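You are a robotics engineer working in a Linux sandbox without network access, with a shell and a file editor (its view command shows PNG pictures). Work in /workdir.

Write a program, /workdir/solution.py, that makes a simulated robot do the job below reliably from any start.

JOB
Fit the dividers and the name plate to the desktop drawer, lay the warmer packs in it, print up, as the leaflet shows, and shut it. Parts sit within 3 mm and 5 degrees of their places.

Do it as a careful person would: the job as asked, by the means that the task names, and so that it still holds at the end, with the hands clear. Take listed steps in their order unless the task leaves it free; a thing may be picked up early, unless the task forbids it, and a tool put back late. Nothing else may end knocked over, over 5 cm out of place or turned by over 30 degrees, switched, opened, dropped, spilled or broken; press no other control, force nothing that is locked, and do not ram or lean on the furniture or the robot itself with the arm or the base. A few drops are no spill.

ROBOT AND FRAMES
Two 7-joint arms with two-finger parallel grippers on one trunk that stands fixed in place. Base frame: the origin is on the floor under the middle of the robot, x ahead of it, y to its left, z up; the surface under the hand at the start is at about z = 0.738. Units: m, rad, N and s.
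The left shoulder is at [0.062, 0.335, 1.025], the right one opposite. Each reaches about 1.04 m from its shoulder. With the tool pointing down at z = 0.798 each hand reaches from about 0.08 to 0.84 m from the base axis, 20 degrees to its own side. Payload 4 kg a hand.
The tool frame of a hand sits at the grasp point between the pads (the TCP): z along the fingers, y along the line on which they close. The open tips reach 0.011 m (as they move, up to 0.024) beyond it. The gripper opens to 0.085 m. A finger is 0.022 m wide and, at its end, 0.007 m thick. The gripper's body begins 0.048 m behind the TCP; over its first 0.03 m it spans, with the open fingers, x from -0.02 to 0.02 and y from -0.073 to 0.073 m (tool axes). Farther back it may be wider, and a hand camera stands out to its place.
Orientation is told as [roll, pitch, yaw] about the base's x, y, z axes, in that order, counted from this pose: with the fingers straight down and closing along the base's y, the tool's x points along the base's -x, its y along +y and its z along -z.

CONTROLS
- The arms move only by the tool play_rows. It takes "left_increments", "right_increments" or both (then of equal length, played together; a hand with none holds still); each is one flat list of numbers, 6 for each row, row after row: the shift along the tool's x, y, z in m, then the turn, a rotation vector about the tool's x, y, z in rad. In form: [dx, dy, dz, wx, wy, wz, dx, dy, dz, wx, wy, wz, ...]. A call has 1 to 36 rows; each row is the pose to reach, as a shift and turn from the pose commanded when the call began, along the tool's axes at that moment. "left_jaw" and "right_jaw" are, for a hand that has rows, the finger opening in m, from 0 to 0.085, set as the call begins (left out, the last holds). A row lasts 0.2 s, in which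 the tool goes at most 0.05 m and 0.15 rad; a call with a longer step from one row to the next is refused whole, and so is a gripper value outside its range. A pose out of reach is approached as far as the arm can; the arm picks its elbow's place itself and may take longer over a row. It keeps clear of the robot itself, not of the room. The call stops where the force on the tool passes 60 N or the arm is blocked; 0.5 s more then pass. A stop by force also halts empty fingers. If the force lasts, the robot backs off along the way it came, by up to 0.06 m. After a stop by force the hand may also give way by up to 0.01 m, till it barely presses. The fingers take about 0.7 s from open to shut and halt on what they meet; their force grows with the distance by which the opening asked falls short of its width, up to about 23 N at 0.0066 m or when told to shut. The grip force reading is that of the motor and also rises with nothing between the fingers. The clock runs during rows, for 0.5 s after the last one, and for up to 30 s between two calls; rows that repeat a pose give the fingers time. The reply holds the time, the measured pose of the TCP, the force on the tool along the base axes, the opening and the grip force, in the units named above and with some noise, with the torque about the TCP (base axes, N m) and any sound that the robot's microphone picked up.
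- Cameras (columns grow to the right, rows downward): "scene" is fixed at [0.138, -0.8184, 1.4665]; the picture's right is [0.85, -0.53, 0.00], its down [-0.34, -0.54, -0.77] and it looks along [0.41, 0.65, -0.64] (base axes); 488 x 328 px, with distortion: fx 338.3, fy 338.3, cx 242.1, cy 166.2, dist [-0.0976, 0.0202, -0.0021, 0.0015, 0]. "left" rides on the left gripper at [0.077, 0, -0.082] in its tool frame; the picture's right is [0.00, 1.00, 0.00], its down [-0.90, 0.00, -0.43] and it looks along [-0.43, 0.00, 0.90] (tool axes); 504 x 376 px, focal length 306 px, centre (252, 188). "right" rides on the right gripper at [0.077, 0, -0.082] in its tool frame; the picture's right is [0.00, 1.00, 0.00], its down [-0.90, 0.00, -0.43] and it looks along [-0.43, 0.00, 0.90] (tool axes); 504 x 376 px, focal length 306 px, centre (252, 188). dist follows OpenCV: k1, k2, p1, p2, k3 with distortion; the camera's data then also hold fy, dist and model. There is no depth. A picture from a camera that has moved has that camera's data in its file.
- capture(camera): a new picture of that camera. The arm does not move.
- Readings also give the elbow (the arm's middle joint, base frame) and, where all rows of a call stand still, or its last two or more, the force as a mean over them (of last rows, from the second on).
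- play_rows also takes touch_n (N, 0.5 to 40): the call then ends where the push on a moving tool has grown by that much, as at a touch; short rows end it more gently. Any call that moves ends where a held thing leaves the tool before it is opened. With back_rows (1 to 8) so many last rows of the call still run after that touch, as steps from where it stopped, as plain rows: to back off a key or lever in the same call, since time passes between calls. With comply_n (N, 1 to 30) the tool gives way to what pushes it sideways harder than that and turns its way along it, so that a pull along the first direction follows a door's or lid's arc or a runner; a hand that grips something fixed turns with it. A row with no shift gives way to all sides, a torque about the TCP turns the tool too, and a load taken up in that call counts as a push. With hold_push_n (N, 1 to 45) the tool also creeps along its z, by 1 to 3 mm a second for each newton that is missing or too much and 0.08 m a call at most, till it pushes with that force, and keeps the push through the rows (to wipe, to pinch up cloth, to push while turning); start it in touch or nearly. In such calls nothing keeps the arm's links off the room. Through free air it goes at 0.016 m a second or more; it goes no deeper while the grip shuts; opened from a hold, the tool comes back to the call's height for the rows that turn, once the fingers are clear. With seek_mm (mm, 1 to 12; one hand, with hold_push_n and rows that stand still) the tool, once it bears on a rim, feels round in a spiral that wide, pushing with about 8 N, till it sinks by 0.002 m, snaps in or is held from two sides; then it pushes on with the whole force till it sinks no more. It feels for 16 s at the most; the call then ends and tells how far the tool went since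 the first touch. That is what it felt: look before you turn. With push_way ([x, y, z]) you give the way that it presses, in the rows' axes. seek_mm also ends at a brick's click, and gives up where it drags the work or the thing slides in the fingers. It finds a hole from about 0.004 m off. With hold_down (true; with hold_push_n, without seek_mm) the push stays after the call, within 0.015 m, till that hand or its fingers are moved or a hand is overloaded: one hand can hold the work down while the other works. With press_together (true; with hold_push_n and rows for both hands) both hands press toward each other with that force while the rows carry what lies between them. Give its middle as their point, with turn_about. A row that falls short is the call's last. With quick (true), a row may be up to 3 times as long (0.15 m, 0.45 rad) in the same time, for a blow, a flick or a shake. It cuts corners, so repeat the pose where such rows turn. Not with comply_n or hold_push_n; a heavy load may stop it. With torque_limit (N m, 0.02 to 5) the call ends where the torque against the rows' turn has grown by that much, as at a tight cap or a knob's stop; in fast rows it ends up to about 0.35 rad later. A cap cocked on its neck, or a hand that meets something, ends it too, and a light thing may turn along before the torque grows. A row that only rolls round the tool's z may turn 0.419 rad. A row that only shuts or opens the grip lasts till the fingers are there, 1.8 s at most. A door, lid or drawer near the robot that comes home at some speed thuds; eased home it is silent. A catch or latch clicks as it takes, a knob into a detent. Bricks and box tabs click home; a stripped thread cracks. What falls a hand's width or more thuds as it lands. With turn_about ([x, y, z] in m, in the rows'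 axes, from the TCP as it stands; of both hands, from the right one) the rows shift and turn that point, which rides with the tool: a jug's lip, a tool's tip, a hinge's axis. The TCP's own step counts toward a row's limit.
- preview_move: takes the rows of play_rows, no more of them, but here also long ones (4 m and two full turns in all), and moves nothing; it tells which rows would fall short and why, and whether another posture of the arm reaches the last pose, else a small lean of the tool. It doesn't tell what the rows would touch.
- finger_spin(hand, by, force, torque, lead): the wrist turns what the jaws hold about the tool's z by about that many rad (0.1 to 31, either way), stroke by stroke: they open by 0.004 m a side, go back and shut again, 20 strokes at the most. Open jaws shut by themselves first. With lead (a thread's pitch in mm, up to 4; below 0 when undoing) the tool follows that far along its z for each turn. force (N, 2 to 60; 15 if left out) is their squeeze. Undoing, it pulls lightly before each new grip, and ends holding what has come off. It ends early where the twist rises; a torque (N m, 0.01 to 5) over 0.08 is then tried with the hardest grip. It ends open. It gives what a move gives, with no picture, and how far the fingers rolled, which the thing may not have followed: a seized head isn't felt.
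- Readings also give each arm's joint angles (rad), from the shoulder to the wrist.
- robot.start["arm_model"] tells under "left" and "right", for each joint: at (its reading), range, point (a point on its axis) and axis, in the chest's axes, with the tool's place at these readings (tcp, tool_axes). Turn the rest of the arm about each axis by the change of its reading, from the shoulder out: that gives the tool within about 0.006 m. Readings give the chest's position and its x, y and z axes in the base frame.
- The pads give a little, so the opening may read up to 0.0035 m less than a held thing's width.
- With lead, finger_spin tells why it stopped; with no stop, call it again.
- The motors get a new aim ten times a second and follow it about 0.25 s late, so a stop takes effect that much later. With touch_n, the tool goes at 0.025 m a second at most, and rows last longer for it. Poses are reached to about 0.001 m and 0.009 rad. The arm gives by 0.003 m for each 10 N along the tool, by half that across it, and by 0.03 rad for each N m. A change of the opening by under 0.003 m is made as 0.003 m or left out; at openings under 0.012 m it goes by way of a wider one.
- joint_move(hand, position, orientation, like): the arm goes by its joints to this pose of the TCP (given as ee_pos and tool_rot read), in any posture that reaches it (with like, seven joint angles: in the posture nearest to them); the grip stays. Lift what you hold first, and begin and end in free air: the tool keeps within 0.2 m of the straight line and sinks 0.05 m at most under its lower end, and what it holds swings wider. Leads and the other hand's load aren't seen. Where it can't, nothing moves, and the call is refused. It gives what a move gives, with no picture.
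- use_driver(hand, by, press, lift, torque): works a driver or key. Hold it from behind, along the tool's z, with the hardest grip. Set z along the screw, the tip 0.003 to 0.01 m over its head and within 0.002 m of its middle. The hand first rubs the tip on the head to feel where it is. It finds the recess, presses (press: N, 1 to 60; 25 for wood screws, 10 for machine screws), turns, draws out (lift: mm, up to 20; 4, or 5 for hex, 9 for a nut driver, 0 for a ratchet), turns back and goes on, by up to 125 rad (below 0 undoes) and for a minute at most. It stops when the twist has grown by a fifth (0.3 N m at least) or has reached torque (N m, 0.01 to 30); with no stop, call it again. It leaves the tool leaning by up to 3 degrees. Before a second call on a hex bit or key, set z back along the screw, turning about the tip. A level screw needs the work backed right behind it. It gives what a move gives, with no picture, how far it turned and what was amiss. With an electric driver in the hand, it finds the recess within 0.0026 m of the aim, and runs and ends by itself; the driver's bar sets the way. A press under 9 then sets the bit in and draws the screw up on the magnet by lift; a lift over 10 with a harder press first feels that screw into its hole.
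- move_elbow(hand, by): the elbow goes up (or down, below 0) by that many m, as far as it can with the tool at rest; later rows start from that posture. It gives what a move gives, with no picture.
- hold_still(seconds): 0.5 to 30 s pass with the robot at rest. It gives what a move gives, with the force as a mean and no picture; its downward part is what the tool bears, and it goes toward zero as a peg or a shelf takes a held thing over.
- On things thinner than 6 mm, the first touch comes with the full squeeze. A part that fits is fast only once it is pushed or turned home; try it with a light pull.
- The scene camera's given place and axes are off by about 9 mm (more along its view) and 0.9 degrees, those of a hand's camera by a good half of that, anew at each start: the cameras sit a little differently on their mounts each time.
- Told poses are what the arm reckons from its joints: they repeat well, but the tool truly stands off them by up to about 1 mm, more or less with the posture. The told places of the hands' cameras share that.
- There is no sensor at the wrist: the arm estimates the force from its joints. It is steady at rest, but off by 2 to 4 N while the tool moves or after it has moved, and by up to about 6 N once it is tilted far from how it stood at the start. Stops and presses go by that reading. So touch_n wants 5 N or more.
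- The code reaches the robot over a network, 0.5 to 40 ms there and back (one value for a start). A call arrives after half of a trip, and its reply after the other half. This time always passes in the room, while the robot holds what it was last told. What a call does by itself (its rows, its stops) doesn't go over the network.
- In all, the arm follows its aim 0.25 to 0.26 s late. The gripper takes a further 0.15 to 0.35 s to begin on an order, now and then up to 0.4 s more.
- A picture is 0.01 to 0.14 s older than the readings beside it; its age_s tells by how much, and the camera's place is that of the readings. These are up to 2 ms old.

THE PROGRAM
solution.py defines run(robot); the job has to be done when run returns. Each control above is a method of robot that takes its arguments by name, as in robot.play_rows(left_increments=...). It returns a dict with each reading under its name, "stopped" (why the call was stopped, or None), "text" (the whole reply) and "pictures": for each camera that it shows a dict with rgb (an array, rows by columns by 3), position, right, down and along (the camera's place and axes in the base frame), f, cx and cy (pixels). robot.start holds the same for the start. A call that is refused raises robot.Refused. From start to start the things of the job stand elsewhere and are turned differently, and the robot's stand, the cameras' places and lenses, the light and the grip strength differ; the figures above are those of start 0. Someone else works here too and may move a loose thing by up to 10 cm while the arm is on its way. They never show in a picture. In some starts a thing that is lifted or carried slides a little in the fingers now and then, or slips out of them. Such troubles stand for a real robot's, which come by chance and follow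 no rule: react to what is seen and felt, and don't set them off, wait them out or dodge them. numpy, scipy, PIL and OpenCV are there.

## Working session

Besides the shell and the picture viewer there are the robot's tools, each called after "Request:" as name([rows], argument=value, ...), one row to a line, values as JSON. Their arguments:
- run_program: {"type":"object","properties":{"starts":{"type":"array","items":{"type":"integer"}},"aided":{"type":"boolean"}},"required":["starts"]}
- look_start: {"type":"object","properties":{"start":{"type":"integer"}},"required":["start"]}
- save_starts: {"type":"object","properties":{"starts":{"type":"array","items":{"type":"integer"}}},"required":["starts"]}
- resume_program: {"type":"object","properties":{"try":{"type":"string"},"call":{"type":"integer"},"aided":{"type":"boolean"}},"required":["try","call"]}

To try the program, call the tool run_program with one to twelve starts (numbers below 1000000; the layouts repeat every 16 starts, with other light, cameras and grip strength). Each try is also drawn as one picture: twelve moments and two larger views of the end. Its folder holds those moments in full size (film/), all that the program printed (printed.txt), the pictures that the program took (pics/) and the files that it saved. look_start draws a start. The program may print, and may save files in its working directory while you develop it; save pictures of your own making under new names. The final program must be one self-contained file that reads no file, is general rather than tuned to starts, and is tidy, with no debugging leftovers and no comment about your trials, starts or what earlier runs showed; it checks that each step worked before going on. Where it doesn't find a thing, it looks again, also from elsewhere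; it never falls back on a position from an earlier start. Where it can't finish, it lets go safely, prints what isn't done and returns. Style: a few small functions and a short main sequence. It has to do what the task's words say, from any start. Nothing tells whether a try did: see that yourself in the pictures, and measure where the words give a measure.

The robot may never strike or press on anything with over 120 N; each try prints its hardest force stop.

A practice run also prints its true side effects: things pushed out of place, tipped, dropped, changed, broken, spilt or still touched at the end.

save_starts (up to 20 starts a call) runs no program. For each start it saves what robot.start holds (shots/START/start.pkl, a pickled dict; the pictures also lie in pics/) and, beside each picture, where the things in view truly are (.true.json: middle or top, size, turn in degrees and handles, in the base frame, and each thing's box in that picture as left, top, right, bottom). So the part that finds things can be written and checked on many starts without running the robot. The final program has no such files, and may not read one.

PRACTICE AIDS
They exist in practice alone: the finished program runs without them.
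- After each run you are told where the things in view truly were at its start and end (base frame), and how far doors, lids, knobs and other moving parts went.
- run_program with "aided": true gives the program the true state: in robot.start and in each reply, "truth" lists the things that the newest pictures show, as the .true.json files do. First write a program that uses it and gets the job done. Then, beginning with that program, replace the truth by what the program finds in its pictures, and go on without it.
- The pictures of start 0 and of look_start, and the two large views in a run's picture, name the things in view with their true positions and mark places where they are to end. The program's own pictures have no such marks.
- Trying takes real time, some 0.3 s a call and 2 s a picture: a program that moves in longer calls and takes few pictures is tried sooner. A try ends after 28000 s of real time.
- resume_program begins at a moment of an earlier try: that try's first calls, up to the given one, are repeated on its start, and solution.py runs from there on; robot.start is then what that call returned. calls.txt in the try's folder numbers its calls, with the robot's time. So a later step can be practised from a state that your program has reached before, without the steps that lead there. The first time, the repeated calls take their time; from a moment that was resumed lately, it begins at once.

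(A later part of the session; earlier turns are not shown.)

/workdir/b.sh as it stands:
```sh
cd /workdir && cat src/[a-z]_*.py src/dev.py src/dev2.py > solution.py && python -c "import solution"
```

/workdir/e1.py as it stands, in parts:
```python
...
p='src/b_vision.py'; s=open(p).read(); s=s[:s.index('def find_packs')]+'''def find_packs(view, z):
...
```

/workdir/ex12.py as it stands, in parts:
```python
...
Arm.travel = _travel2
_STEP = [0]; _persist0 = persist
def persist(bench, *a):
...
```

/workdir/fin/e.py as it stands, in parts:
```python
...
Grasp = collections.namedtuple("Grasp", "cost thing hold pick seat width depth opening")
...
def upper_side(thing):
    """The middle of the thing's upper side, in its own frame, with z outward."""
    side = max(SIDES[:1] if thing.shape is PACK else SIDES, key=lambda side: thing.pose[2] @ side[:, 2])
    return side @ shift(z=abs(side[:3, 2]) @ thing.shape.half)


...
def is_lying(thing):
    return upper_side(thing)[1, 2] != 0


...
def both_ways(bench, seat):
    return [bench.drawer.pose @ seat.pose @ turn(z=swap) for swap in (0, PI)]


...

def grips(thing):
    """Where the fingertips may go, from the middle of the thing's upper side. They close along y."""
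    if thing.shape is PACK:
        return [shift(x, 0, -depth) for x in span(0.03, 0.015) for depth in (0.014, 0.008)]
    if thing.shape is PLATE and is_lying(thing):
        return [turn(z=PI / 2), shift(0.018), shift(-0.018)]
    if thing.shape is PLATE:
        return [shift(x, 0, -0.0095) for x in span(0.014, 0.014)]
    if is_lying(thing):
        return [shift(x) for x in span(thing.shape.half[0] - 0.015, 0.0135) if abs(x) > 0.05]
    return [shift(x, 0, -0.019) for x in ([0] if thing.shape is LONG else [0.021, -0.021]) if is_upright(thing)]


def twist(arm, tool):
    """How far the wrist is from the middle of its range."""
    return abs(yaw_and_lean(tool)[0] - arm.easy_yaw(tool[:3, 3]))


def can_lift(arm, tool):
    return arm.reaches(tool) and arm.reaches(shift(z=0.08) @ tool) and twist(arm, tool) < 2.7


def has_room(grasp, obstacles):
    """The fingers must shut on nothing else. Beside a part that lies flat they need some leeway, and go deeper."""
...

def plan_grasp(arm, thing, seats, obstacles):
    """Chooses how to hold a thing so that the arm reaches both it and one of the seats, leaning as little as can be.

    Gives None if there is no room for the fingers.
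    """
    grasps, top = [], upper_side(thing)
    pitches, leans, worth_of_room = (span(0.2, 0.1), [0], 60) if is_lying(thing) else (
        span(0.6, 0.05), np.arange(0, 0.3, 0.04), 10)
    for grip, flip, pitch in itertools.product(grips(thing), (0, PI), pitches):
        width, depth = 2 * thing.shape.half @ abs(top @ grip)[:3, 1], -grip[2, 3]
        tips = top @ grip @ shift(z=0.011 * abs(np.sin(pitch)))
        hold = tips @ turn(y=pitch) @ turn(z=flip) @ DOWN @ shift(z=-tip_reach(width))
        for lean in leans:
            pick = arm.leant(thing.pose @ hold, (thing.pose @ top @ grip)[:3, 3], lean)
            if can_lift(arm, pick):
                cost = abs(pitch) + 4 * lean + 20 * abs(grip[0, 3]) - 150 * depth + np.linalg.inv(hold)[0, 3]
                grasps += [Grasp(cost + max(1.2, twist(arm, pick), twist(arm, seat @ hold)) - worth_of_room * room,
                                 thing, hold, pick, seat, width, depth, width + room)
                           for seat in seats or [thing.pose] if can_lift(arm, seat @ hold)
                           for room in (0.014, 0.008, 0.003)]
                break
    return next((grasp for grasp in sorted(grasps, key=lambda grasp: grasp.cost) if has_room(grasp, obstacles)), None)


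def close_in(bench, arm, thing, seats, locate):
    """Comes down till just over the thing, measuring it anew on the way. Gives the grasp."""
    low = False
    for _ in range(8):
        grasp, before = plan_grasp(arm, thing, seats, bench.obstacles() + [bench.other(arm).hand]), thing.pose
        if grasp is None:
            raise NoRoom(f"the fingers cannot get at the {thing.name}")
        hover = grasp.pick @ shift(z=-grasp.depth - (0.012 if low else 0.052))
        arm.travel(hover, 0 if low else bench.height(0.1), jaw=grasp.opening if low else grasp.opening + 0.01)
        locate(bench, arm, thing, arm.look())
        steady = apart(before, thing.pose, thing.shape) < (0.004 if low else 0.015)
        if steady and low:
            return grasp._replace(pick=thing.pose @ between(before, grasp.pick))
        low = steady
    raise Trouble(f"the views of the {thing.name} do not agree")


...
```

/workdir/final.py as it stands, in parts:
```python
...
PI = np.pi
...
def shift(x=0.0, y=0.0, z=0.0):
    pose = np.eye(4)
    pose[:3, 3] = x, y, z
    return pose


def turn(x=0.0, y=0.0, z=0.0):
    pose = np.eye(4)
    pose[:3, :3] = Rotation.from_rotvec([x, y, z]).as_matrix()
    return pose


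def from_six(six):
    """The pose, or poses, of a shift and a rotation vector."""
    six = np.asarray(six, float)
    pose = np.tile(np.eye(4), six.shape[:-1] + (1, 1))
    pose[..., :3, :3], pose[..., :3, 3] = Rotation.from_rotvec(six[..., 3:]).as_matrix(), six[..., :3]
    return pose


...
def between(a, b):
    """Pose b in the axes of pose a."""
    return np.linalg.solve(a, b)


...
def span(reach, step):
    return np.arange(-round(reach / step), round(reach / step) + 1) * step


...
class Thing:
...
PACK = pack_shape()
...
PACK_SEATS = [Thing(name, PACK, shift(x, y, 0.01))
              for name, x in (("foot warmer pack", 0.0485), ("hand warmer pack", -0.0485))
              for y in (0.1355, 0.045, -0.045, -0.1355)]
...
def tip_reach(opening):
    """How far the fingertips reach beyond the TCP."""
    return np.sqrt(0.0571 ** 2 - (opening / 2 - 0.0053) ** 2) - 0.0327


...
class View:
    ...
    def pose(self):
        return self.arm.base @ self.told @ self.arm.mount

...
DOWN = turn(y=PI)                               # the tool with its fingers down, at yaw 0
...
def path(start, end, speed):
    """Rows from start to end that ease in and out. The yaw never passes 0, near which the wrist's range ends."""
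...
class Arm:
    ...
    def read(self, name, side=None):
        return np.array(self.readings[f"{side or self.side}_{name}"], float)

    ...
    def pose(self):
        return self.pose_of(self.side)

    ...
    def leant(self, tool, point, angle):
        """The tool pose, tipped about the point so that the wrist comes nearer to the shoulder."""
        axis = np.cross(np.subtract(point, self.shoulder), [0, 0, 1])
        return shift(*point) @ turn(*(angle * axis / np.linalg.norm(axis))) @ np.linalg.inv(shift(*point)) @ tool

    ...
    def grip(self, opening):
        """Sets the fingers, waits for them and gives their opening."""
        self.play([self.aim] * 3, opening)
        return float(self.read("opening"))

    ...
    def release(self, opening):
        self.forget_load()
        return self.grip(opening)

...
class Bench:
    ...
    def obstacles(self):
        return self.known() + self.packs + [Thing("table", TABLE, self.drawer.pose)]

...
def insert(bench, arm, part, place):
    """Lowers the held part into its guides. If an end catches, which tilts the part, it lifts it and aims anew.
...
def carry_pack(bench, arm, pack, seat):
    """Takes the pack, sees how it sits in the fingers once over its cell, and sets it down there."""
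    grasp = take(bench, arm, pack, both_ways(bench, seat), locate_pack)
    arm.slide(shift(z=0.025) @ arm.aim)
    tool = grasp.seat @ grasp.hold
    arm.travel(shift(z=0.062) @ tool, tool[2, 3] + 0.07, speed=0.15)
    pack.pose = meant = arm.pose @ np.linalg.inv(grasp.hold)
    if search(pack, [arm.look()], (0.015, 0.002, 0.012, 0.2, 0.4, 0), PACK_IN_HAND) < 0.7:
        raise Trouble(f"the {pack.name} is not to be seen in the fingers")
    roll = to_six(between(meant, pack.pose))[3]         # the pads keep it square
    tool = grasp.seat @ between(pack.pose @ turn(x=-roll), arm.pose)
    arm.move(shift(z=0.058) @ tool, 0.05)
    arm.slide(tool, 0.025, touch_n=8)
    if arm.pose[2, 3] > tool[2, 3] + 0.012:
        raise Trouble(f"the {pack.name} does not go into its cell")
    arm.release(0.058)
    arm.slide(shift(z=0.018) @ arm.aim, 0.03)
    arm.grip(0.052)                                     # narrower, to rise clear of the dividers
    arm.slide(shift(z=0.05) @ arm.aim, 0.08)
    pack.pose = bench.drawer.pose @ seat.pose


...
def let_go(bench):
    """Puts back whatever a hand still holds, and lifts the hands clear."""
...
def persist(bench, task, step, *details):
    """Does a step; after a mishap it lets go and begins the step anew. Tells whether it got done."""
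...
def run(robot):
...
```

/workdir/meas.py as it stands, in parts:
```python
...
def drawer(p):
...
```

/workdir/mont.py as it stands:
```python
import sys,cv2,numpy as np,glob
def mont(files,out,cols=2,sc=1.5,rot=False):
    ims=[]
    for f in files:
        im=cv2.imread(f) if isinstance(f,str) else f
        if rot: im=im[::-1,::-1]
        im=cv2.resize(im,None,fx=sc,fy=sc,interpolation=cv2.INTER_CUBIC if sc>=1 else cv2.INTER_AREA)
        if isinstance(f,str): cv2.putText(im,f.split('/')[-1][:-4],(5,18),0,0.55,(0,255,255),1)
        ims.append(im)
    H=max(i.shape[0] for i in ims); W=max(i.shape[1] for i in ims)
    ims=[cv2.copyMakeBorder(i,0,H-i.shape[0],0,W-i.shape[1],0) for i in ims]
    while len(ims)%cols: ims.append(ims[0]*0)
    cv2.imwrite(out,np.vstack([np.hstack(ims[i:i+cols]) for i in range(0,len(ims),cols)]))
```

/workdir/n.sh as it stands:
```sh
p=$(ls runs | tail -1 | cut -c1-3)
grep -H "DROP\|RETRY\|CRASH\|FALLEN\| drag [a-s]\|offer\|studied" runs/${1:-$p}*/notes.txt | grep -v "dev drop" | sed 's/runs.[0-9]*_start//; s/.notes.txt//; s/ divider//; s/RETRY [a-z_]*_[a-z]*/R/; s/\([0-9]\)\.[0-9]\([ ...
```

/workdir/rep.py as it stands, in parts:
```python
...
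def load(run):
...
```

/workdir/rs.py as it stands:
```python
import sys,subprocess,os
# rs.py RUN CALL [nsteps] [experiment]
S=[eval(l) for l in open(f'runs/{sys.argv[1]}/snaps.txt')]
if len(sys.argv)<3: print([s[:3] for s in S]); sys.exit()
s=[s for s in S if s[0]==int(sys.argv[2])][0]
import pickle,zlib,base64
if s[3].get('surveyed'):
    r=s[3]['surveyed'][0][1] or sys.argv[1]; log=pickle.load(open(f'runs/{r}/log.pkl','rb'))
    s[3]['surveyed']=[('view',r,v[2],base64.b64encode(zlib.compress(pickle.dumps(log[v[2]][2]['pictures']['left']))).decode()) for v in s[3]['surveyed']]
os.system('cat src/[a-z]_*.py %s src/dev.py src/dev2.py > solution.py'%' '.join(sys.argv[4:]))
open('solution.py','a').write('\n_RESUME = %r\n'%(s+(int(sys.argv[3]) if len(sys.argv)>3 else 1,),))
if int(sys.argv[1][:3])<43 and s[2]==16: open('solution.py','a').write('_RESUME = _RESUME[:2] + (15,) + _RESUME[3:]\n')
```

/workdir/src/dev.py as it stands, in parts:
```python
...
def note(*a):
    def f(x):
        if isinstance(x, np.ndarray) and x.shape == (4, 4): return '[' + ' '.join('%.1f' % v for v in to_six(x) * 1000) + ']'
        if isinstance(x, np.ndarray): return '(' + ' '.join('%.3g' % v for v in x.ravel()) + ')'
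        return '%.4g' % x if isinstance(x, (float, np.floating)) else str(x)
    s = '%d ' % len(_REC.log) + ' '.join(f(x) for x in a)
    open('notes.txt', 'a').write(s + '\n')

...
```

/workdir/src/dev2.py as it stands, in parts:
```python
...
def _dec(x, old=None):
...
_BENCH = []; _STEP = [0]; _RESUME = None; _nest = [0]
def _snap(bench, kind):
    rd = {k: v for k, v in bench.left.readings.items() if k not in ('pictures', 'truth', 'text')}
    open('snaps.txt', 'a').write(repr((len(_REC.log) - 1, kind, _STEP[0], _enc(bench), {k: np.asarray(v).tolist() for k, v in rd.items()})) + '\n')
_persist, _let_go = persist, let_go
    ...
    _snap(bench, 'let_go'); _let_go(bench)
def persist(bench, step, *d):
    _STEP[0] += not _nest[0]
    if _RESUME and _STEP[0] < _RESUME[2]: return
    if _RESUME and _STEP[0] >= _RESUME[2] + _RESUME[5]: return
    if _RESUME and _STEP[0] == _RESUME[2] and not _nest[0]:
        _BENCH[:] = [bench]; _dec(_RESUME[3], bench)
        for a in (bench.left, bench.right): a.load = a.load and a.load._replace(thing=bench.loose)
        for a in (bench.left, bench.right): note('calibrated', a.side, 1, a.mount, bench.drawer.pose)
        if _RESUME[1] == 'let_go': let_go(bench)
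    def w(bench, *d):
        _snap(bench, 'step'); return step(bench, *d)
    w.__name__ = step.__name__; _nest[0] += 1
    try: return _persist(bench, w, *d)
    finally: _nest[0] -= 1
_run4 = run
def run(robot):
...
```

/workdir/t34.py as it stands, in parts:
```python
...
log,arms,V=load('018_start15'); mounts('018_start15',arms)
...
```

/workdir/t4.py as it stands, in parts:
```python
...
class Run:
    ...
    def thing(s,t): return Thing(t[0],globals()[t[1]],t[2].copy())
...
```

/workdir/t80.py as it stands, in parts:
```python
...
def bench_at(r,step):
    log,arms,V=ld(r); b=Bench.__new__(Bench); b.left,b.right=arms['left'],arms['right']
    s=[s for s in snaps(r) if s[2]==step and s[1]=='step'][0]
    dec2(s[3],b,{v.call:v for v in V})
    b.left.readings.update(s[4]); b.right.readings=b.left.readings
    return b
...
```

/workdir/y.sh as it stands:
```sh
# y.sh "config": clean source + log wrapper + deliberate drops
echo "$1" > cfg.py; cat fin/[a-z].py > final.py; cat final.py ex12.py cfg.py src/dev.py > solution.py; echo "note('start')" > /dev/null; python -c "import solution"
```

```bash
cd /workdir && python - <<'E'
s=open('src/dev2.py').read()
a=s.index('def persist(bench, step, *d):'); b=s.index('_run4 = run')
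s=s[:a]+'''def persist(bench, task, step, *d):
    _STEP[0] += 1
    if _RESUME and not _RESUME[2] <= _STEP[0] < _RESUME[2] + _RESUME[5] or _STEP[0] in globals().get('_SKIP', ()): return True
    if _RESUME and _STEP[0] == _RESUME[2]:
        _BENCH[:] = [bench]; _dec(_RESUME[3], bench)
        for a in (bench.left, bench.right): a.load = a.load and a.load._replace(thing=bench.loose)
        for a in (bench.left, bench.right): note('calibrated', a.side, 1, a.mount, bench.drawer.pose)
        if _RESUME[1] == 'let_go': let_go(bench)
    _BENCH[:] = [bench]
    def w(bench, *d):
        _snap(bench, 'step'); return step(bench, *d)
    return _persist(bench, task, w, *d)
def _after(name, what):
    f = globals()[name]
    def g(*a):
        r = f(*a); note(*what(r, *a)); return r
    globals()[name] = g
_after('calibrate_on_drawer', lambda r, b, arm, v: ('calibrated', arm.side, 1, arm.mount, b.drawer.pose))
_after('study_pack', lambda r, b, arm, p: ('studied', between(b.drawer.pose, p.pose)[:3, 3] * 1e3, 'tilt %.0f' % np.degrees(np.arccos(p.pose[2, 2]))))
_after('study_part', lambda r, b, p: ('FALLEN', p.name, between(b.drawer.pose, p.pose)))
_after('drag_clear', lambda r, b, arm, p, s: ('drag', p.name[:4], between(b.drawer.pose, p.pose)[:3, 3] * 1e3))
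_after('take', lambda r, b, arm, *a: ('took', r.width, arm.read('opening'), r.opening, 'lean %.0f' % np.degrees(np.arccos(-r.pick[2, 2]))))
_after('miss_in_cell', lambda r, *a: ('miss', r))
def print(s): note('RETRY x_x', s.split(': ')[-1][:60])
'''+s[b:]
open('dev3.py','w').write(s)
s=open('ex12.py').read(); open('ex12.py','w').write(s[:s.index('_STEP = [0]; _persist0')])
s=open('rs.py').read().replace('src/[a-z]_*.py','fin/[a-z].py').replace('src/dev2.py','dev3.py'); open('rs.py','w').write(s)
open('y.sh','w').write('echo "$1" > cfg.py; cat fin/[a-z].py > final.py; cat final.py ex12.py cfg.py src/dev.py dev3.py > solution.py; python -c "import solution"\n')
open('b.sh','w').write('cat fin/[a-z].py > final.py; cat final.py src/dev.py dev3.py > solution.py; python -c "import solution"\n')
E
sh y.sh "_TILT=0.05; _ONLY={3,8,12,15}; _SEED=3"
cat > rp.py <<'E'
# replays a logged run through the present solution.py, to get its notes and snapshots
import sys,os,pickle,shutil
sys.path.insert(0,'/workdir'); import solution
r='/workdir/runs/'+sys.argv[1]; log=pickle.load(open(r+'/log.pkl','rb')); shutil.rmtree('/tmp/rp',True); os.makedirs('/tmp/rp'); os.chdir('/tmp/rp')
class R:
    start=log[0][2]; Refused=KeyError; i=0
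    def __getattr__(s,n):
        def f(**k):
            s.i+=1; assert log[s.i][0]==n,(s.i,n); return log[s.i][2]
        return f
solution.run(R())
for f in('notes.txt','snaps.txt','fits.pkl'): shutil.copy(f,r)
E
OMP_NUM_THREADS=1 timeout 570 python rp.py 051_start62; sh n.sh 051_start62; python rs.py 051_start62
```

```text
62:93 DROP rise 0.07639
62:116 FALLEN short [-0 334 5 -2 0 -171]
62:249 DROP travel 0.8824
62:265 studied (43 -22 22.7) tilt 48
62:273 studied (45 -20 25.3) tilt 51
62:275 R the fingers cannot get at the foot warmer pack.
62:295 studied (43 -21 23.7) tilt 50
62:304 studied (46 -20 25.6) tilt 51
62:305 R the fingers cannot get at the foot warmer pack.
62:325 studied (45 -20 25.4) tilt 50
62:325 R the fingers cannot get at the foot warmer pack.
62:346 studied (45 -20 25.7) tilt 50
62:346 R the fingers cannot get at the foot warmer pack.
62:367 studied (43 -21 23.7) tilt 49
62:376 studied (45 -20 25.7) tilt 51
62:378 R the fingers cannot get at the foot warmer pack.
62:398 studied (43 -21 23.8) tilt 50
62:407 studied (43 -22 21.6) tilt 47
62:417 studied (46 -20 26) tilt 51
62:419 R the fingers cannot get at the foot warmer pack.
62:440 studied (43 -22 23.9) tilt 50
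62:449 studied (45 -20 25.9) tilt 51
62:451 R the fingers cannot get at the foot warmer pack.
62:456 R lay a foot warmer pack, lay a foot warmer pack, lay a foot w
[(0, 'step', 1), (24, 'step', 2), (71, 'step', 3), (93, 'let_go', 3), (99, 'step', 3), (139, 'step', 4), (173, 'step', 5), (207, 'step', 6), (211, 'step', 7), (235, 'step', 8), (249, 'let_go', 8), (254, 'step', 8), (274, 'let_go', 8), (279, 'step', 8), (304, 'let_go', 8), (309, 'step', 8), (324, 'let_go', 8), (330, 'step', 8), (345, 'let_go', 8), (351, 'step', 8), (377, 'let_go', 8), (382, 'step', 8), (418, 'let_go', 8), (424, 'step', 8), (450, 'let_go', 8)]/workdir/solution.py:1768: RuntimeWarning: invalid value encountered in arccos
  _after('take', lambda r, b, arm, *a: ('took', r.width, arm.read('opening'), r.opening, 'lean %.0f' % np.degrees(np.arccos(-r.pick[2, 2]))))
```

```bash
cd /workdir && cat ed.py && sed -i 's#src/#fin/#' ed.py && python - <<'E'
def ed(f,*p):
    f='/workdir/fin/%s.py'%f; s=open(f).read()
    for a,b in zip(p[::2],p[1::2]):
        assert s.count(a)==1,a; s=s.replace(a,b)
    open(f,'w').write(s)
open('/workdir/ed.py','w').write('''def ed(f,*p):
    f='/workdir/fin/%s.py'%f; s=open(f).read()
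    for a,b in zip(p[::2],p[1::2]):
        assert s.count(a)==1,a; s=s.replace(a,b)
    open(f,'w').write(s)
''')
ed('e','''def grips(thing):
''','''def diagonal_grips(pack):
    """A pack that leans on something can be gripped across two of its long edges by a hand that leans less."""
    slope = np.arctan2(pack.pose[2, 1], pack.pose[2, 2])
    return [shift(x, 0, -PACK.half[2]) @ turn(x=-np.sign(slope) * roll) @ shift(z=-past_middle)
            for roll, past_middle in ((0.35, 0.005), (0.6, 0.012)) if abs(slope) > roll - 0.1 for x in span(0.03, 0.015)]


def grips(thing):
''','''for depth in (0.014, 0.008)]
''','''for depth in (0.014, 0.008)] + diagonal_grips(thing)
''')
s=open('/workdir/fin/e.py').read(); a=s.index('def plan_grasp'); b=s.index('def close_in')
s=s[:a]+'''def grasps_at(arm, thing, grip, seats):
    """The ways to hold a thing at a grip with which the arm reaches both it and a seat, leaning as little as can be."""
    tips, aslant = upper_side(thing) @ grip, np.arcsin(grip[2, 1])
    _, half_width, half_height = thing.shape.half @ abs(tips[:3, :3])
    width, depth = 2 * half_width, half_height - tips[:3, 3] @ tips[:3, 2]
    if aslant:                                  # held so, a pack is let go a little over its place and tips flat
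        seats = [seat @ shift(z=0.024) @ turn(x=-aslant) for seat in seats]
    pitches, leans, worth_of_room = span(0.6, 0.05), np.arange(0, 0.3, 0.04), 10
    if is_lying(thing):
        pitches, leans, worth_of_room = span(0.2, 0.1), [0], 60
    for flip, pitch in itertools.product((0, PI), pitches):
        hold = (tips @ shift(z=0.011 * abs(np.sin(pitch))) @ turn(y=pitch) @ turn(z=flip) @ DOWN
                @ shift(z=-tip_reach(width)))
        cost = abs(pitch) + 30 * abs(aslant) + 20 * abs(grip[0, 3]) - 150 * depth + np.linalg.inv(hold)[0, 3]
        for lean in leans:
            pick = arm.leant(thing.pose @ hold, (thing.pose @ tips)[:3, 3], lean)
            if can_lift(arm, pick):
                for seat in (seat for seat in seats or [thing.pose] if can_lift(arm, seat @ hold)):
                    strain = 4 * lean + max(1.2, twist(arm, pick), twist(arm, seat @ hold))
                    yield from (Grasp(cost + strain - worth_of_room * room, thing, hold, pick, seat, width, depth,
                                      width + room) for room in (0.014, 0.008, 0.003))
                break


def plan_grasp(arm, thing, seats, obstacles):
    """The easiest grasp that has room for the fingers; None if there is none."""
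    grasps = [grasp for grip in grips(thing) for grasp in grasps_at(arm, thing, grip, seats)]
    return next((grasp for grasp in sorted(grasps, key=lambda grasp: grasp.cost) if has_room(grasp, obstacles)), None)


'''+s[b:]
open('/workdir/fin/e.py','w').write(s)
ed('g','arm.release(0.058)','arm.release(grasp.width + 0.002)')
E
sh b.sh; cat > t86.py <<'E'
# plans for packs that lean on dividers or walls
from t80 import *
def lean_pose(b,rng):
    i=rng.integers(8); seat=PACK_SEATS[i]; side=rng.choice([1,-1]); th=np.radians(rng.uniform(35,68))
    h=0.034 if abs(seat.pose[1,3]+side*0.045)>0.17 else 0.032
    P=b.drawer.pose@seat.pose@shift(rng.uniform(-.002,.002),side*(0.043-h/np.tan(th)),-0.01)@turn(x=side*th)@shift(0,side*0.028,0.01)
    return i,side,th,P@from_six(rng.normal(0,1,6)*[.001,.001,.001,.02,.02,.02])
def one(k):
    rng=np.random.default_rng(k); r='040_start%d'%(67+k//8%12); b=bench_at(r,7)
    i,side,th,P=lean_pose(b,rng); n=rng.integers(i+1); b.fitted=PACK_SEATS[:n]; b.packs=[]
    pack=Thing('p',PACK,P); t0=time.time()
    g=plan_grasp(b.right,pack,both_ways(b,PACK_SEATS[i if i//4==n//4 else n]),b.obstacles())
    return (k,i,side,round(np.degrees(th)),P[:2,3].round(2), g and 'w%.1f room%.0f lean%.0f'%(g.width*1e3,(g.opening-g.width)*1e3,np.degrees(np.arccos(-g.pick[2,2]))),round(time.time()-t0,1))
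if __name__=='__main__':
    A=Pool(2).map(one,range(96),8)
    for a in A:
        if not a[5]: print(*a)
    print(collections.Counter(' '.join(a[5].split()[:2]) for a in A if a[5]),max(a[-1] for a in A),sorted(int(a[5].split('lean')[1]) for a in A if a[5])[::6])
E
OMP_NUM_THREADS=1 timeout 570 python t86.py
```

```text
def ed(name,*pairs):
    import glob
    p=glob.glob(f'/workdir/src/{name}*.py')[0]; s=open(p).read()
    for a,b in zip(pairs[::2],pairs[1::2]):
        assert s.count(a)==1,(s.count(a),a)
        s=s.replace(a,b)
    open(p,'w').write(s)
1 3 -1 66 [ 0.57 -0.12] None 0.5
3 6 1 43 [0.47 0.02] None 0.4
5 5 -1 62 [0.47 0.06] None 0.4
6 3 -1 46 [ 0.57 -0.11] None 0.6
7 7 -1 65 [ 0.48 -0.13] None 0.9
8 5 1 68 [0.45 0.13] None 0.5
9 3 -1 44 [ 0.61 -0.07] None 0.5
11 1 1 51 [0.55 0.15] None 0.6
12 4 1 66 [0.43 0.22] None 0.4
13 7 -1 63 [ 0.52 -0.1 ] None 0.6
14 1 -1 47 [0.56 0.1 ] None 0.4
15 7 -1 62 [ 0.51 -0.1 ] None 0.6
16 4 -1 49 [0.47 0.07] None 0.5
18 7 1 59 [ 0.48 -0.15] None 0.5
19 4 1 66 [0.46 0.13] None 0.5
20 7 1 50 [ 0.48 -0.15] None 0.6
21 2 -1 55 [ 0.58 -0.11] None 0.6
23 0 -1 56 [0.56 0.07] None 0.3
24 3 1 48 [ 0.57 -0.11] None 0.5
27 0 -1 45 [0.57 0.11] None 0.3
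28 5 -1 64 [0.48 0.01] None 0.8
29 7 1 52 [ 0.48 -0.11] None 0.6
32 7 1 54 [0.53 0.01] None 0.6
33 7 1 54 [0.53 0.01] None 0.5
34 0 1 64 [0.6  0.29] None 0.2
35 0 1 50 [0.6  0.28] None 0.2
36 3 1 48 [0.63 0.01] None 0.4
37 1 -1 57 [0.61 0.14] None 0.2
38 1 1 43 [0.61 0.19] None 0.3
40 4 -1 58 [0.49 0.25] None 0.2
41 5 -1 60 [0.51 0.16] None 0.3
42 0 -1 49 [0.59 0.27] None 0.2
43 4 -1 36 [0.48 0.26] None 0.2
45 7 -1 52 [ 0.55 -0.01] None 0.5
46 4 -1 38 [0.49 0.26] None 0.2
47 0 -1 60 [0.58 0.27] None 0.2
48 1 1 55 [0.61 0.08] None 0.9
49 0 1 55 [0.62 0.17] None 0.5
50 6 -1 63 [ 0.49 -0.05] None 1.1
52 7 -1 54 [ 0.47 -0.14] None 1.4
53 6 1 59 [0.5  0.01] None 1.2
54 2 1 52 [ 0.59 -0.01] None 1.1
55 7 -1 64 [ 0.47 -0.14] None 1.4
57 0 -1 50 [0.58 0.1 ] None 0.2
58 4 1 64 [0.49 0.17] None 0.9
59 6 -1 62 [ 0.46 -0.07] None 1.3
60 1 1 36 [0.57 0.05] None 0.9
61 3 1 60 [ 0.55 -0.11] None 1.0
62 3 -1 60 [ 0.54 -0.17] None 1.1
63 3 -1 68 [ 0.54 -0.17] None 0.9
64 4 -1 52 [0.49 0.17] None 0.2
65 1 1 52 [0.58 0.12] None 0.9
66 7 -1 58 [ 0.45 -0.1 ] None 1.4
68 3 1 63 [ 0.55 -0.05] None 1.0
69 0 -1 52 [0.58 0.16] None 0.2
70 5 1 59 [0.48 0.14] None 0.9
71 7 1 52 [ 0.46 -0.04] None 0.9
73 6 1 45 [0.5  0.02] None 0.4
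74 1 -1 52 [0.6  0.06] None 0.3
75 5 1 40 [0.5  0.11] None 0.3
76 4 -1 68 [0.5  0.15] None 0.2
77 0 -1 53 [0.59 0.15] None 0.2
78 5 1 65 [0.5  0.12] None 0.5
79 0 -1 37 [0.6  0.16] None 0.2
81 0 1 42 [0.6  0.16] None 0.5
82 5 -1 63 [0.5  0.02] None 0.4
83 5 1 36 [0.5  0.07] None 1.2
84 5 -1 65 [0.5  0.02] None 0.4
85 5 1 51 [0.5  0.08] None 1.2
87 4 -1 61 [0.5  0.12] None 0.2
88 4 1 58 [0.46 0.16] None 0.5
89 6 -1 60 [ 0.5  -0.07] None 0.7
90 5 1 58 [0.47 0.07] None 0.4
91 5 1 65 [0.47 0.07] None 0.4
93 7 -1 53 [ 0.51 -0.16] None 0.7
94 0 1 61 [0.56 0.18] None 0.4
95 3 -1 65 [ 0.6  -0.15] None 0.5
Counter({'w56.0 room3': 16, 'w56.0 room8': 2, 'w56.0 room14': 1}) 1.4 [27, 36, 43, 52]
```

```bash
cd /workdir && head -4 rep.py; cat b.sh; grep -c diagonal solution.py
```

```text
import pickle,glob,time,numpy as np,cv2,types
from mont import mont
np.set_printoptions(suppress=True,linewidth=200,precision=2)
for _f in sorted(glob.glob('/workdir/src/[a-z]_*.py')): exec(compile(open(_f).read(),_f,'exec'))
cat fin/[a-z].py > final.py; cat final.py src/dev.py dev3.py > solution.py; python -c "import solution"
2
```

```bash
cd /workdir && sed -i "s#/workdir/src/\[a-z\]_\*.py#/workdir/fin/[a-z].py#" rep.py && python - <<'E'
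s=open('t86.py').read()
s=s.replace("    return (k,i","    gl=g or plan_grasp(b.left,pack,both_ways(b,PACK_SEATS[i if i//4==n//4 else n]),b.obstacles())\n    if not g: k=(k,'left ok' if gl else 'NEITHER')\n    return (k,i")
open('t86.py','w').write(s)
E
OMP_NUM_THREADS=1 timeout 570 python t86.py | tail -45
```

```text
(8, 'NEITHER') 5 1 68 [0.45 0.13] None 2.7
(60, 'left ok') 1 1 36 [0.57 0.05] None 3.0
(79, 'NEITHER') 0 -1 37 [0.6  0.16] None 1.6
(83, 'left ok') 5 1 36 [0.5  0.07] None 3.6
Counter({'w59.5 room3': 22, 'w59.5 room14': 20, 'w56.0 room3': 16, 'w59.5 room8': 15, 'w57.5 room14': 9, 'w57.5 room3': 5, 'w56.0 room8': 2, 'w57.5 room8': 2, 'w56.0 room14': 1}) 3.6 [21, 24, 29, 31, 31, 32, 34, 35, 36, 38, 39, 40, 42, 43, 45, 51]
```

```bash
cd /workdir && python - <<'E'
from ed import ed
ed('e','''    return [shift(x, 0, -PACK.half[2]) @ turn(x=-np.sign(slope) * roll) @ shift(z=-past_middle)
            for roll, past_middle in ((0.35, 0.005), (0.6, 0.012)) if abs(slope) > roll - 0.1 for x in span(0.03, 0.015)]
''','''    return [shift(x, 0, -PACK.half[2]) @ turn(x=-np.sign(slope) * roll) @ shift(z=-past_middle)
            for roll, past_middle in ((0.18, 0.001), (0.35, 0.005), (0.6, 0.012)) for x in span(0.03, 0.015)
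            if abs(slope) > roll]
''','30 * abs(aslant)','12 * abs(aslant)','''    pitches, leans, worth_of_room = span(0.6, 0.05), np.arange(0, 0.3, 0.04), 10
    if is_lying(thing):
        pitches, leans, worth_of_room = span(0.2, 0.1), [0], 60
''','''    slope = abs((thing.pose @ upper_side(thing))[2, 1])
    pitches, leans, cramps = span(0.6, 0.05), np.arange(0, 0.3, 0.04), (0, 0.06, 0.11 + 8 * slope)
    if is_lying(thing):
        pitches, leans, cramps = span(0.2, 0.1), [0], (0, 0.36, 0.66)
''','''                    yield from (Grasp(cost + strain - worth_of_room * room, thing, hold, pick, seat, width, depth,
                                      width + room) for room in (0.014, 0.008, 0.003))
''','''                    for room, cramp in zip((0.014, 0.008, 0.003), cramps):
                        yield Grasp(cost + strain + cramp, thing, hold, pick, seat, width, depth, width + room)
''')
E
OMP_NUM_THREADS=1 timeout 570 python t86.py | tail -45; sed -i 's/np.arccos(-r.pick\[2, 2\])/np.arccos(min(1, -r.pick[2, 2]))/; s/np.arccos(p.pose\[2, 2\])/np.arccos(min(1, p.pose[2, 2]))/' dev3.py; sed -i 's/offer\\|studied/offer\\|studied\\|took 0.05[6-9][0-9]/' n.sh; python rs.py 051_start62 254 1
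```

```text
(8, 'NEITHER') 5 1 68 [0.45 0.13] None 3.4
(79, 'NEITHER') 0 -1 37 [0.6  0.16] None 1.9
Counter({'w57.5 room14': 25, 'w59.5 room8': 19, 'w59.5 room14': 17, 'w58.7 room14': 16, 'w58.7 room8': 8, 'w56.0 room14': 4, 'w57.5 room8': 4, 'w57.5 room3': 1}) 3.4 [19, 24, 26, 27, 28, 29, 31, 31, 32, 33, 34, 35, 37, 39, 40, 42]
```

Request:
resume_program(try="051_start62", call=254, aided=true)

```text
start 62: the program ran to its end; ended at 950 s after 286 calls; force stops 0; side effects: none; picture: runs/052_start62/film.png
truly, at the start (base frame, m): long divider middle [0.565, 0.299, 0.755], turned -1.0 degrees; short divider middle [0.486, 0.337, 0.755], turned -1.0 degrees; short divider middle [0.487, 0.372, 0.755], turned -1.0 degrees; short divider middle [0.487, 0.407, 0.755], turned -1.0 degrees; name plate middle [0.637, 0.388, 0.757], turned -91.0 degrees; foot warmer pack middle [0.491, -0.3, 0.749], turned -81.0 degrees; foot warmer pack middle [0.592, -0.378, 0.749], turned -82.0 degrees; foot warmer pack middle [0.683, -0.368, 0.749], turned 99.0 degrees; foot warmer pack middle [0.766, -0.271, 0.749], turned -80.0 degrees; hand warmer pack middle [0.5, -0.387, 0.749], turned -88.0 degrees; hand warmer pack middle [0.583, -0.29, 0.749], turned 94.0 degrees; hand warmer pack middle [0.674, -0.281, 0.749], turned -87.0 degrees; hand warmer pack middle [0.775, -0.359, 0.749], turned -86.0 degrees; warmer tray middle [0.633, -0.329, 0.738], turned -84.0 degrees; desktop drawer middle [0.503, 0.001, 0.76], slid to 0.1946 (shut 0.0, open 0.2); desktop drawer unit middle [0.736, 0.035, 0.769], turned -82.0 degrees
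truly, at the end (base frame, m): long divider middle [0.533, 0.006, 0.766], turned -82.0 degrees; short divider middle [0.52, 0.095, 0.766], turned 8.0 degrees; short divider middle [0.532, 0.006, 0.766], turned 8.0 degrees; short divider middle [0.545, -0.084, 0.766], turned 8.0 degrees; name plate middle [0.637, 0.388, 0.757], turned -91.0 degrees; foot warmer pack middle [0.491, -0.3, 0.749], turned -81.0 degrees; foot warmer pack middle [0.592, -0.378, 0.749], turned -82.0 degrees; foot warmer pack middle [0.581, -0.007, 0.776], turned 98.0 degrees; foot warmer pack middle [0.561, 0.147, 0.76], turned -82.0 degrees; hand warmer pack middle [0.5, -0.387, 0.749], turned -88.0 degrees; hand warmer pack middle [0.583, -0.29, 0.749], turned 94.0 degrees; hand warmer pack middle [0.674, -0.281, 0.749], turned -87.0 degrees; hand warmer pack middle [0.775, -0.359, 0.749], turned -86.0 degrees; divider tray middle [0.566, 0.359, 0.742], turned -91.0 degrees; warmer tray middle [0.633, -0.329, 0.738], turned -84.0 degrees
truly, parts that move: desktop drawer slides from 0 (shut) to 200 (open) mm: 194.6 at the start, 194.6 to 200 on the way, 199.8 at the end
```

```bash
cd /workdir && tail -n +3 runs/052*/notes.txt | cut -c1-120
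```

```text
11 studied (45.6 -19.6 25.7) tilt 51
18 RETRY x_x the foot warmer pack is not in the fingers.
39 studied (43.2 -21.4 23.6) tilt 50
48 studied (43.9 -21.8 22.6) tilt 48
58 studied (45.8 -19.8 25.4) tilt 51
68 RETRY x_x the foot warmer pack is not in the fingers.
89 studied (43.5 -21.8 22.9) tilt 49
98 studied (45.7 -19.9 25.5) tilt 51
107 RETRY x_x the foot warmer pack is not in the fingers.
129 studied (43.5 -21.7 23.6) tilt 50
138 studied (46 -20 25.4) tilt 51
146 RETRY x_x the foot warmer pack is not in the fingers.
167 studied (46.3 -20.5 25.7) tilt 50
175 RETRY x_x the foot warmer pack is not in the fingers.
195 studied (45.9 -20.2 25.3) tilt 50
203 RETRY x_x the foot warmer pack is not in the fingers.
224 studied (42.8 -21.9 23.7) tilt 50
233 studied (45.7 -20.5 25.3) tilt 51
241 RETRY x_x the foot warmer pack is not in the fingers.
264 studied (43.7 -21.7 23.9) tilt 50
273 studied (45.7 -20 26) tilt 51
281 RETRY x_x the foot warmer pack is not in the fingers.
287 RETRY x_x lay a foot warmer pack, lay a foot warmer pack, lay a foot w
```

```bash
cd /workdir && python - <<'E'
import pickle
log=pickle.load(open('/workdir/runs/052_start62/log.pkl','rb'))
for i,(n,kw,r,st) in enumerate(log):
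    if 'take>grip' in st: print(i,round(kw['right_jaw'],4),r['right_opening'],r['right_grasp_force'],r['right_ft_force'],r['right_tool_rot'],log[i-1][2]['stopped'])
E
```

```text
17 0.0505 0.0529 20.1 [0.3, 0.1, 0.1] [-0.286, -0.011, -3.0] None
67 0.0505 0.0529 20.2 [0.5, -0.2, 0.4] [-0.299, -0.012, -3.002] None
106 0.0505 0.0529 19.5 [0.7, 0.0, 1.3] [-0.293, -0.016, -3.0] None
145 0.0505 0.0531 20.8 [0.4, -0.2, 0.5] [-0.297, -0.012, -2.998] None
174 0.0505 0.0529 20.2 [0.1, -0.6, 0.6] [-0.272, -0.01, -2.997] None
202 0.0505 0.0529 20.3 [-0.1, -0.5, 0.3] [-0.286, -0.01, -2.997] None
240 0.0505 0.0529 20.0 [0.3, -0.7, 1.7] [-0.293, -0.01, -2.997] None
280 0.0505 0.0529 19.7 [-0.5, -0.5, -0.6] [-0.299, -0.017, -2.999] None
```

```bash
cd /workdir && python - <<'E'
from ed import ed
ed('e','''    if aslant:                                  # held so, a pack is let go a little over its place and tips flat
        seats = [seat @ shift(z=0.024) @ turn(x=-aslant) for seat in seats]
''','''    if aslant:                                  # held by its rounded edges, a pack is let go just over its place
        width -= 0.007 * abs(aslant)
        seats = [seat @ shift(z=0.018) @ turn(x=-aslant) for seat in seats]
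''')
E
sed -i 's/took 0.05\[6-9\]\[0-9\]/took 0.05[0-9][0-9]/' n.sh; python rs.py 051_start62 254 1
```

```text
(no output)
```

Request:
resume_program(try="051_start62", call=254, aided=true)

```text
start 62: the program ran to its end; ended at 532 s after 50 calls; force stops 0; side effects: none; picture: runs/053_start62/film.png
truly, at the start (base frame, m): long divider middle [0.565, 0.299, 0.755], turned -1.0 degrees; short divider middle [0.486, 0.337, 0.755], turned -1.0 degrees; short divider middle [0.487, 0.372, 0.755], turned -1.0 degrees; short divider middle [0.487, 0.407, 0.755], turned -1.0 degrees; name plate middle [0.637, 0.388, 0.757], turned -91.0 degrees; foot warmer pack middle [0.491, -0.3, 0.749], turned -81.0 degrees; foot warmer pack middle [0.592, -0.378, 0.749], turned -82.0 degrees; foot warmer pack middle [0.683, -0.368, 0.749], turned 99.0 degrees; foot warmer pack middle [0.766, -0.271, 0.749], turned -80.0 degrees; hand warmer pack middle [0.5, -0.387, 0.749], turned -88.0 degrees; hand warmer pack middle [0.583, -0.29, 0.749], turned 94.0 degrees; hand warmer pack middle [0.674, -0.281, 0.749], turned -87.0 degrees; hand warmer pack middle [0.775, -0.359, 0.749], turned -86.0 degrees; warmer tray middle [0.633, -0.329, 0.738], turned -84.0 degrees; desktop drawer middle [0.503, 0.001, 0.76], slid to 0.1946 (shut 0.0, open 0.2); desktop drawer unit middle [0.736, 0.035, 0.769], turned -82.0 degrees
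truly, at the end (base frame, m): long divider middle [0.533, 0.005, 0.766], turned -82.0 degrees; short divider middle [0.52, 0.095, 0.766], turned 8.0 degrees; short divider middle [0.532, 0.006, 0.766], turned 8.0 degrees; short divider middle [0.545, -0.083, 0.766], turned 8.0 degrees; foot warmer pack middle [0.491, -0.3, 0.749], turned -81.0 degrees; foot warmer pack middle [0.592, -0.378, 0.749], turned -82.0 degrees; foot warmer pack middle [0.587, -0.031, 0.76], turned 97.0 degrees; foot warmer pack middle [0.561, 0.147, 0.76], turned -82.0 degrees; hand warmer pack middle [0.5, -0.387, 0.749], turned -88.0 degrees; hand warmer pack middle [0.583, -0.29, 0.749], turned 94.0 degrees; hand warmer pack middle [0.674, -0.281, 0.749], turned -87.0 degrees; hand warmer pack middle [0.775, -0.359, 0.749], turned -86.0 degrees; desktop drawer middle [0.498, 0.0, 0.76], slid to 0.1998 (shut 0.0, open 0.2); divider tray middle [0.566, 0.359, 0.742], turned -91.0 degrees; desktop drawer unit middle [0.736, 0.035, 0.769], turned -82.0 degrees; warmer tray middle [0.633, -0.329, 0.738], turned -84.0 degrees
truly, parts that move: desktop drawer slides from 0 (shut) to 200 (open) mm: 194.6 at the start, 194.6 to 199.8 on the way, 199.8 at the end
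```

```bash
cd /workdir && tail -n +3 runs/053*/notes.txt | cut -c1-120
```

```text
11 studied (45.8 -20.3 26.2) tilt 51
18 took 0.05701 (0.0568) 0.07101 lean 31
31 miss 0.008983
31 RETRY x_x a foot warmer pack does not lie in its place.
42 studied (51.1 -36.1 10.6) tilt 0
47 drag foot (48.6 -45 10.6)
51 miss 0.0008696
```

```bash
cd /workdir && for s in 67 71 72 74 77; do python rs.py 040_start$s | grep -o "([0-9]*, 'step', 7)" | head -1; done; cat > p.sh <<'E'
# compact notes of pack recoveries
for f in runs/$(ls runs | tail -1 | cut -c1-3)*/notes.txt; do grep -v "dev drop\|calibrated\|took 0.056 .*lean [0-9]$\|miss 0.000\|miss 0.001\|not lie in its" $f | sed 's/RETRY x_x/R/; s/ warmer pack//; s/\([0-9]\)\.[0-9]\([) ]\)/\1\2/g; s/studied //; s/travel //' | cut -c1-70 | awk '{n=$1; $1=""; if ($2=="DROP") printf "\n%s", n; printf "%s;", $0} END {print ""}'; done
E
```

```text
(180, 'step', 7)
(179, 'step', 7)
(255, 'step', 7)
(163, 'step', 7)
(180, 'step', 7)
```

```bash
cd /workdir && echo "_TILT=0.06; _RISE=0; _FRAC=(0.55,0.95); _SEED=5" > cfg.py; python rs.py 040_start71 179 8 ex12.py cfg.py
```

```text
(no output)
```

Request:
resume_program(try="040_start71", call=179, aided=true)

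```text
start 71: the program ran to its end; ended at 991 s after 407 calls; force stops 0; side effects: none; picture: runs/054_start71/film.png
truly, at the start (base frame, m): long divider middle [0.586, 0.401, 0.766], turned 11.0 degrees; short divider middle [0.501, 0.42, 0.766], turned 11.0 degrees; short divider middle [0.495, 0.455, 0.766], turned 11.0 degrees; short divider middle [0.489, 0.489, 0.766], turned 11.0 degrees; name plate middle [0.639, 0.502, 0.768], turned -79.0 degrees; foot warmer pack middle [0.504, -0.173, 0.76], turned -82.0 degrees; foot warmer pack middle [0.604, -0.251, 0.76], turned -83.0 degrees; foot warmer pack middle [0.696, -0.243, 0.76], turned 98.0 degrees; foot warmer pack middle [0.779, -0.146, 0.76], turned -81.0 degrees; hand warmer pack middle [0.513, -0.26, 0.76], turned -89.0 degrees; hand warmer pack middle [0.596, -0.164, 0.76], turned 93.0 degrees; hand warmer pack middle [0.687, -0.155, 0.76], turned -88.0 degrees; hand warmer pack middle [0.787, -0.234, 0.76], turned -87.0 degrees; desktop drawer middle [0.555, 0.117, 0.771], slid to 0.1762 (shut 0.0, open 0.2); warmer tray middle [0.646, -0.203, 0.749], turned -85.0 degrees; divider tray middle [0.575, 0.459, 0.753], turned -79.0 degrees
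truly, at the end (base frame, m): long divider middle [0.566, 0.119, 0.777], turned -84.0 degrees; short divider middle [0.558, 0.208, 0.777], turned 6.0 degrees; short divider middle [0.566, 0.118, 0.777], turned 6.0 degrees; short divider middle [0.576, 0.03, 0.777], turned 6.0 degrees; name plate middle [0.639, 0.502, 0.768], turned -80.0 degrees; foot warmer pack middle [0.61, 0.169, 0.771], turned -84.0 degrees; foot warmer pack middle [0.619, 0.079, 0.771], turned -84.0 degrees; foot warmer pack middle [0.628, -0.011, 0.771], turned 99.0 degrees; foot warmer pack middle [0.601, 0.259, 0.771], turned -84.0 degrees; hand warmer pack middle [0.514, 0.159, 0.771], turned -84.0 degrees; hand warmer pack middle [0.532, -0.02, 0.771], turned 96.0 degrees; hand warmer pack middle [0.524, 0.069, 0.771], turned -84.0 degrees; hand warmer pack middle [0.505, 0.25, 0.771], turned -85.0 degrees; desktop drawer middle [0.531, 0.115, 0.771], slid to 0.1999 (shut 0.0, open 0.2); divider tray middle [0.575, 0.46, 0.753], turned -80.0 degrees; desktop drawer unit middle [0.771, 0.139, 0.78], turned -84.0 degrees
truly, parts that move: desktop drawer slides from 0 (shut) to 200 (open) mm: 176.2 at the start, 176.2 to 200 on the way, 199.9 at the end
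```

```bash
cd /workdir && sh p.sh; python rs.py 040_start74 163 8 ex12.py cfg.py
```

```text
 took 0.056 (0.0559) 0.07 lean 26;
14 DROP 0.6471; (101 -34 65) tilt 0; took 0.056 (0.0559) 0.07 lean 26; took 0.056 (0.0559) 0.07 lean 11;
64 DROP 0.5882; (49 -127 11) tilt 0; drag foot (48 -135 11); took 0.056 (0.0559) 0.07 lean 11;
104 DROP 0.75; (-90 -284 0.236) tilt 0; took 0.056 (0.0559) 0.07 lean 11; R the fingers cannot get at the foot.; (51 -67 26) tilt 45; took 0.05701 (0.0562) 0.07101 lean 30;
174 DROP 0.6667; (46 -55 10) tilt 0; drag foot (48 -44 10);
214 DROP 0.7619; (11 23 42) tilt 0;
266 DROP 0.7857; (-47 -44 22) tilt 20;
316 DROP 0.6429; (-27 -90 42) tilt 0;
367 DROP 0.6875; (-48 -111 38) tilt 18; took 0.056 (0.0559) 0.07 lean 17;
```

Request:
resume_program(try="040_start74", call=163, aided=true)

```text
start 74: the program ran to its end; ended at 696 s after 245 calls; force stops 0; side effects: none; picture: runs/055_start74/film.png
truly, at the start (base frame, m): long divider middle [0.601, 0.25, 0.764], turned -9.0 degrees; short divider middle [0.528, 0.297, 0.764], turned -9.0 degrees; short divider middle [0.533, 0.332, 0.764], turned -9.0 degrees; short divider middle [0.539, 0.366, 0.764], turned -9.0 degrees; name plate middle [0.684, 0.328, 0.766], turned -99.0 degrees; foot warmer pack middle [0.392, -0.274, 0.758], turned -93.0 degrees; foot warmer pack middle [0.474, -0.372, 0.758], turned -94.0 degrees; foot warmer pack middle [0.565, -0.382, 0.758], turned 87.0 degrees; foot warmer pack middle [0.666, -0.304, 0.758], turned -92.0 degrees; hand warmer pack middle [0.382, -0.362, 0.758], turned -100.0 degrees; hand warmer pack middle [0.483, -0.284, 0.758], turned 82.0 degrees; hand warmer pack middle [0.575, -0.294, 0.758], turned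 -99.0 degrees; hand warmer pack middle [0.669, -0.377, 0.758], turned 84.0 degrees; warmer tray middle [0.524, -0.333, 0.747], turned -96.0 degrees; desktop drawer middle [0.48, 0.002, 0.769], slid to 0.2 (shut 0.0, open 0.2); desktop drawer unit middle [0.719, -0.028, 0.778], turned -97.0 degrees
truly, at the end (base frame, m): long divider middle [0.515, -0.002, 0.775], turned -97.0 degrees; short divider middle [0.527, 0.088, 0.775], turned -7.0 degrees; short divider middle [0.515, -0.002, 0.775], turned -7.0 degrees; short divider middle [0.504, -0.091, 0.775], turned -7.0 degrees; name plate middle [0.684, 0.328, 0.766], turned -99.0 degrees; foot warmer pack middle [0.569, 0.037, 0.769], turned -97.0 degrees; foot warmer pack middle [0.536, -0.231, 0.758], turned 84.0 degrees; foot warmer pack middle [0.558, -0.053, 0.769], turned 82.0 degrees; foot warmer pack middle [0.58, 0.127, 0.769], turned -97.0 degrees; hand warmer pack middle [0.382, -0.362, 0.758], turned -100.0 degrees; hand warmer pack middle [0.482, -0.286, 0.758], turned 82.0 degrees; hand warmer pack middle [0.575, -0.297, 0.758], turned -97.0 degrees; hand warmer pack middle [0.668, -0.375, 0.758], turned 84.0 degrees; warmer tray middle [0.524, -0.333, 0.747], turned -96.0 degrees; divider tray middle [0.611, 0.309, 0.751], turned -99.0 degrees
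truly, parts that move: desktop drawer slides from 0 (shut) to 200 (open) mm: 200 at the start, 199.9 to 200 on the way, 199.9 at the end
```

```bash
cd /workdir && sh p.sh
```

```text
14 DROP 0.5294; (118 -84 66) tilt 0;
64 DROP 0.8125; (51 -53 11) tilt 1; drag foot (48 -44 11);
102 DROP 0.5625; (-88 -286 -0.488) tilt 0; R no foot is to be seen.; R no foot is to be seen.; R no foot is to be seen.; R no foot is to be seen.; R no foot is to be seen.; R no foot is to be seen.; R no foot is to be seen.; R no foot is to be seen.; R lay a foot, lay a hand warmer pack, lay a hand w;
```

```bash
cd /workdir && python lg.py 055_start74 100 135 | cut -c1-150; python lg.py 055_start74 p 110,142,144
```

```text
100 lay_pack>carry_pack 
103 let_go>release>grip 
104 let_go>slide 
106 let_go>park 
108 lay_pack>look_over 
109 lay_pack>look_over>_look2 [([0.536, -0.231, 0.758], 84.0, 163)]
110 lay_pack>seek_pack 
111 lay_pack>seek_pack>_look2 
112 lay_pack>seek_pack 
113 lay_pack>seek_pack>_look2 
114 lay_pack>seek_pack>g 
120 lay_pack>carry_pack>g 
128 lay_pack>carry_pack>slide 
129 lay_pack>carry_pack 
132 lay_pack>carry_pack>_look2 
133 lay_pack>carry_pack 
134 lay_pack>carry_pack>slide 
```

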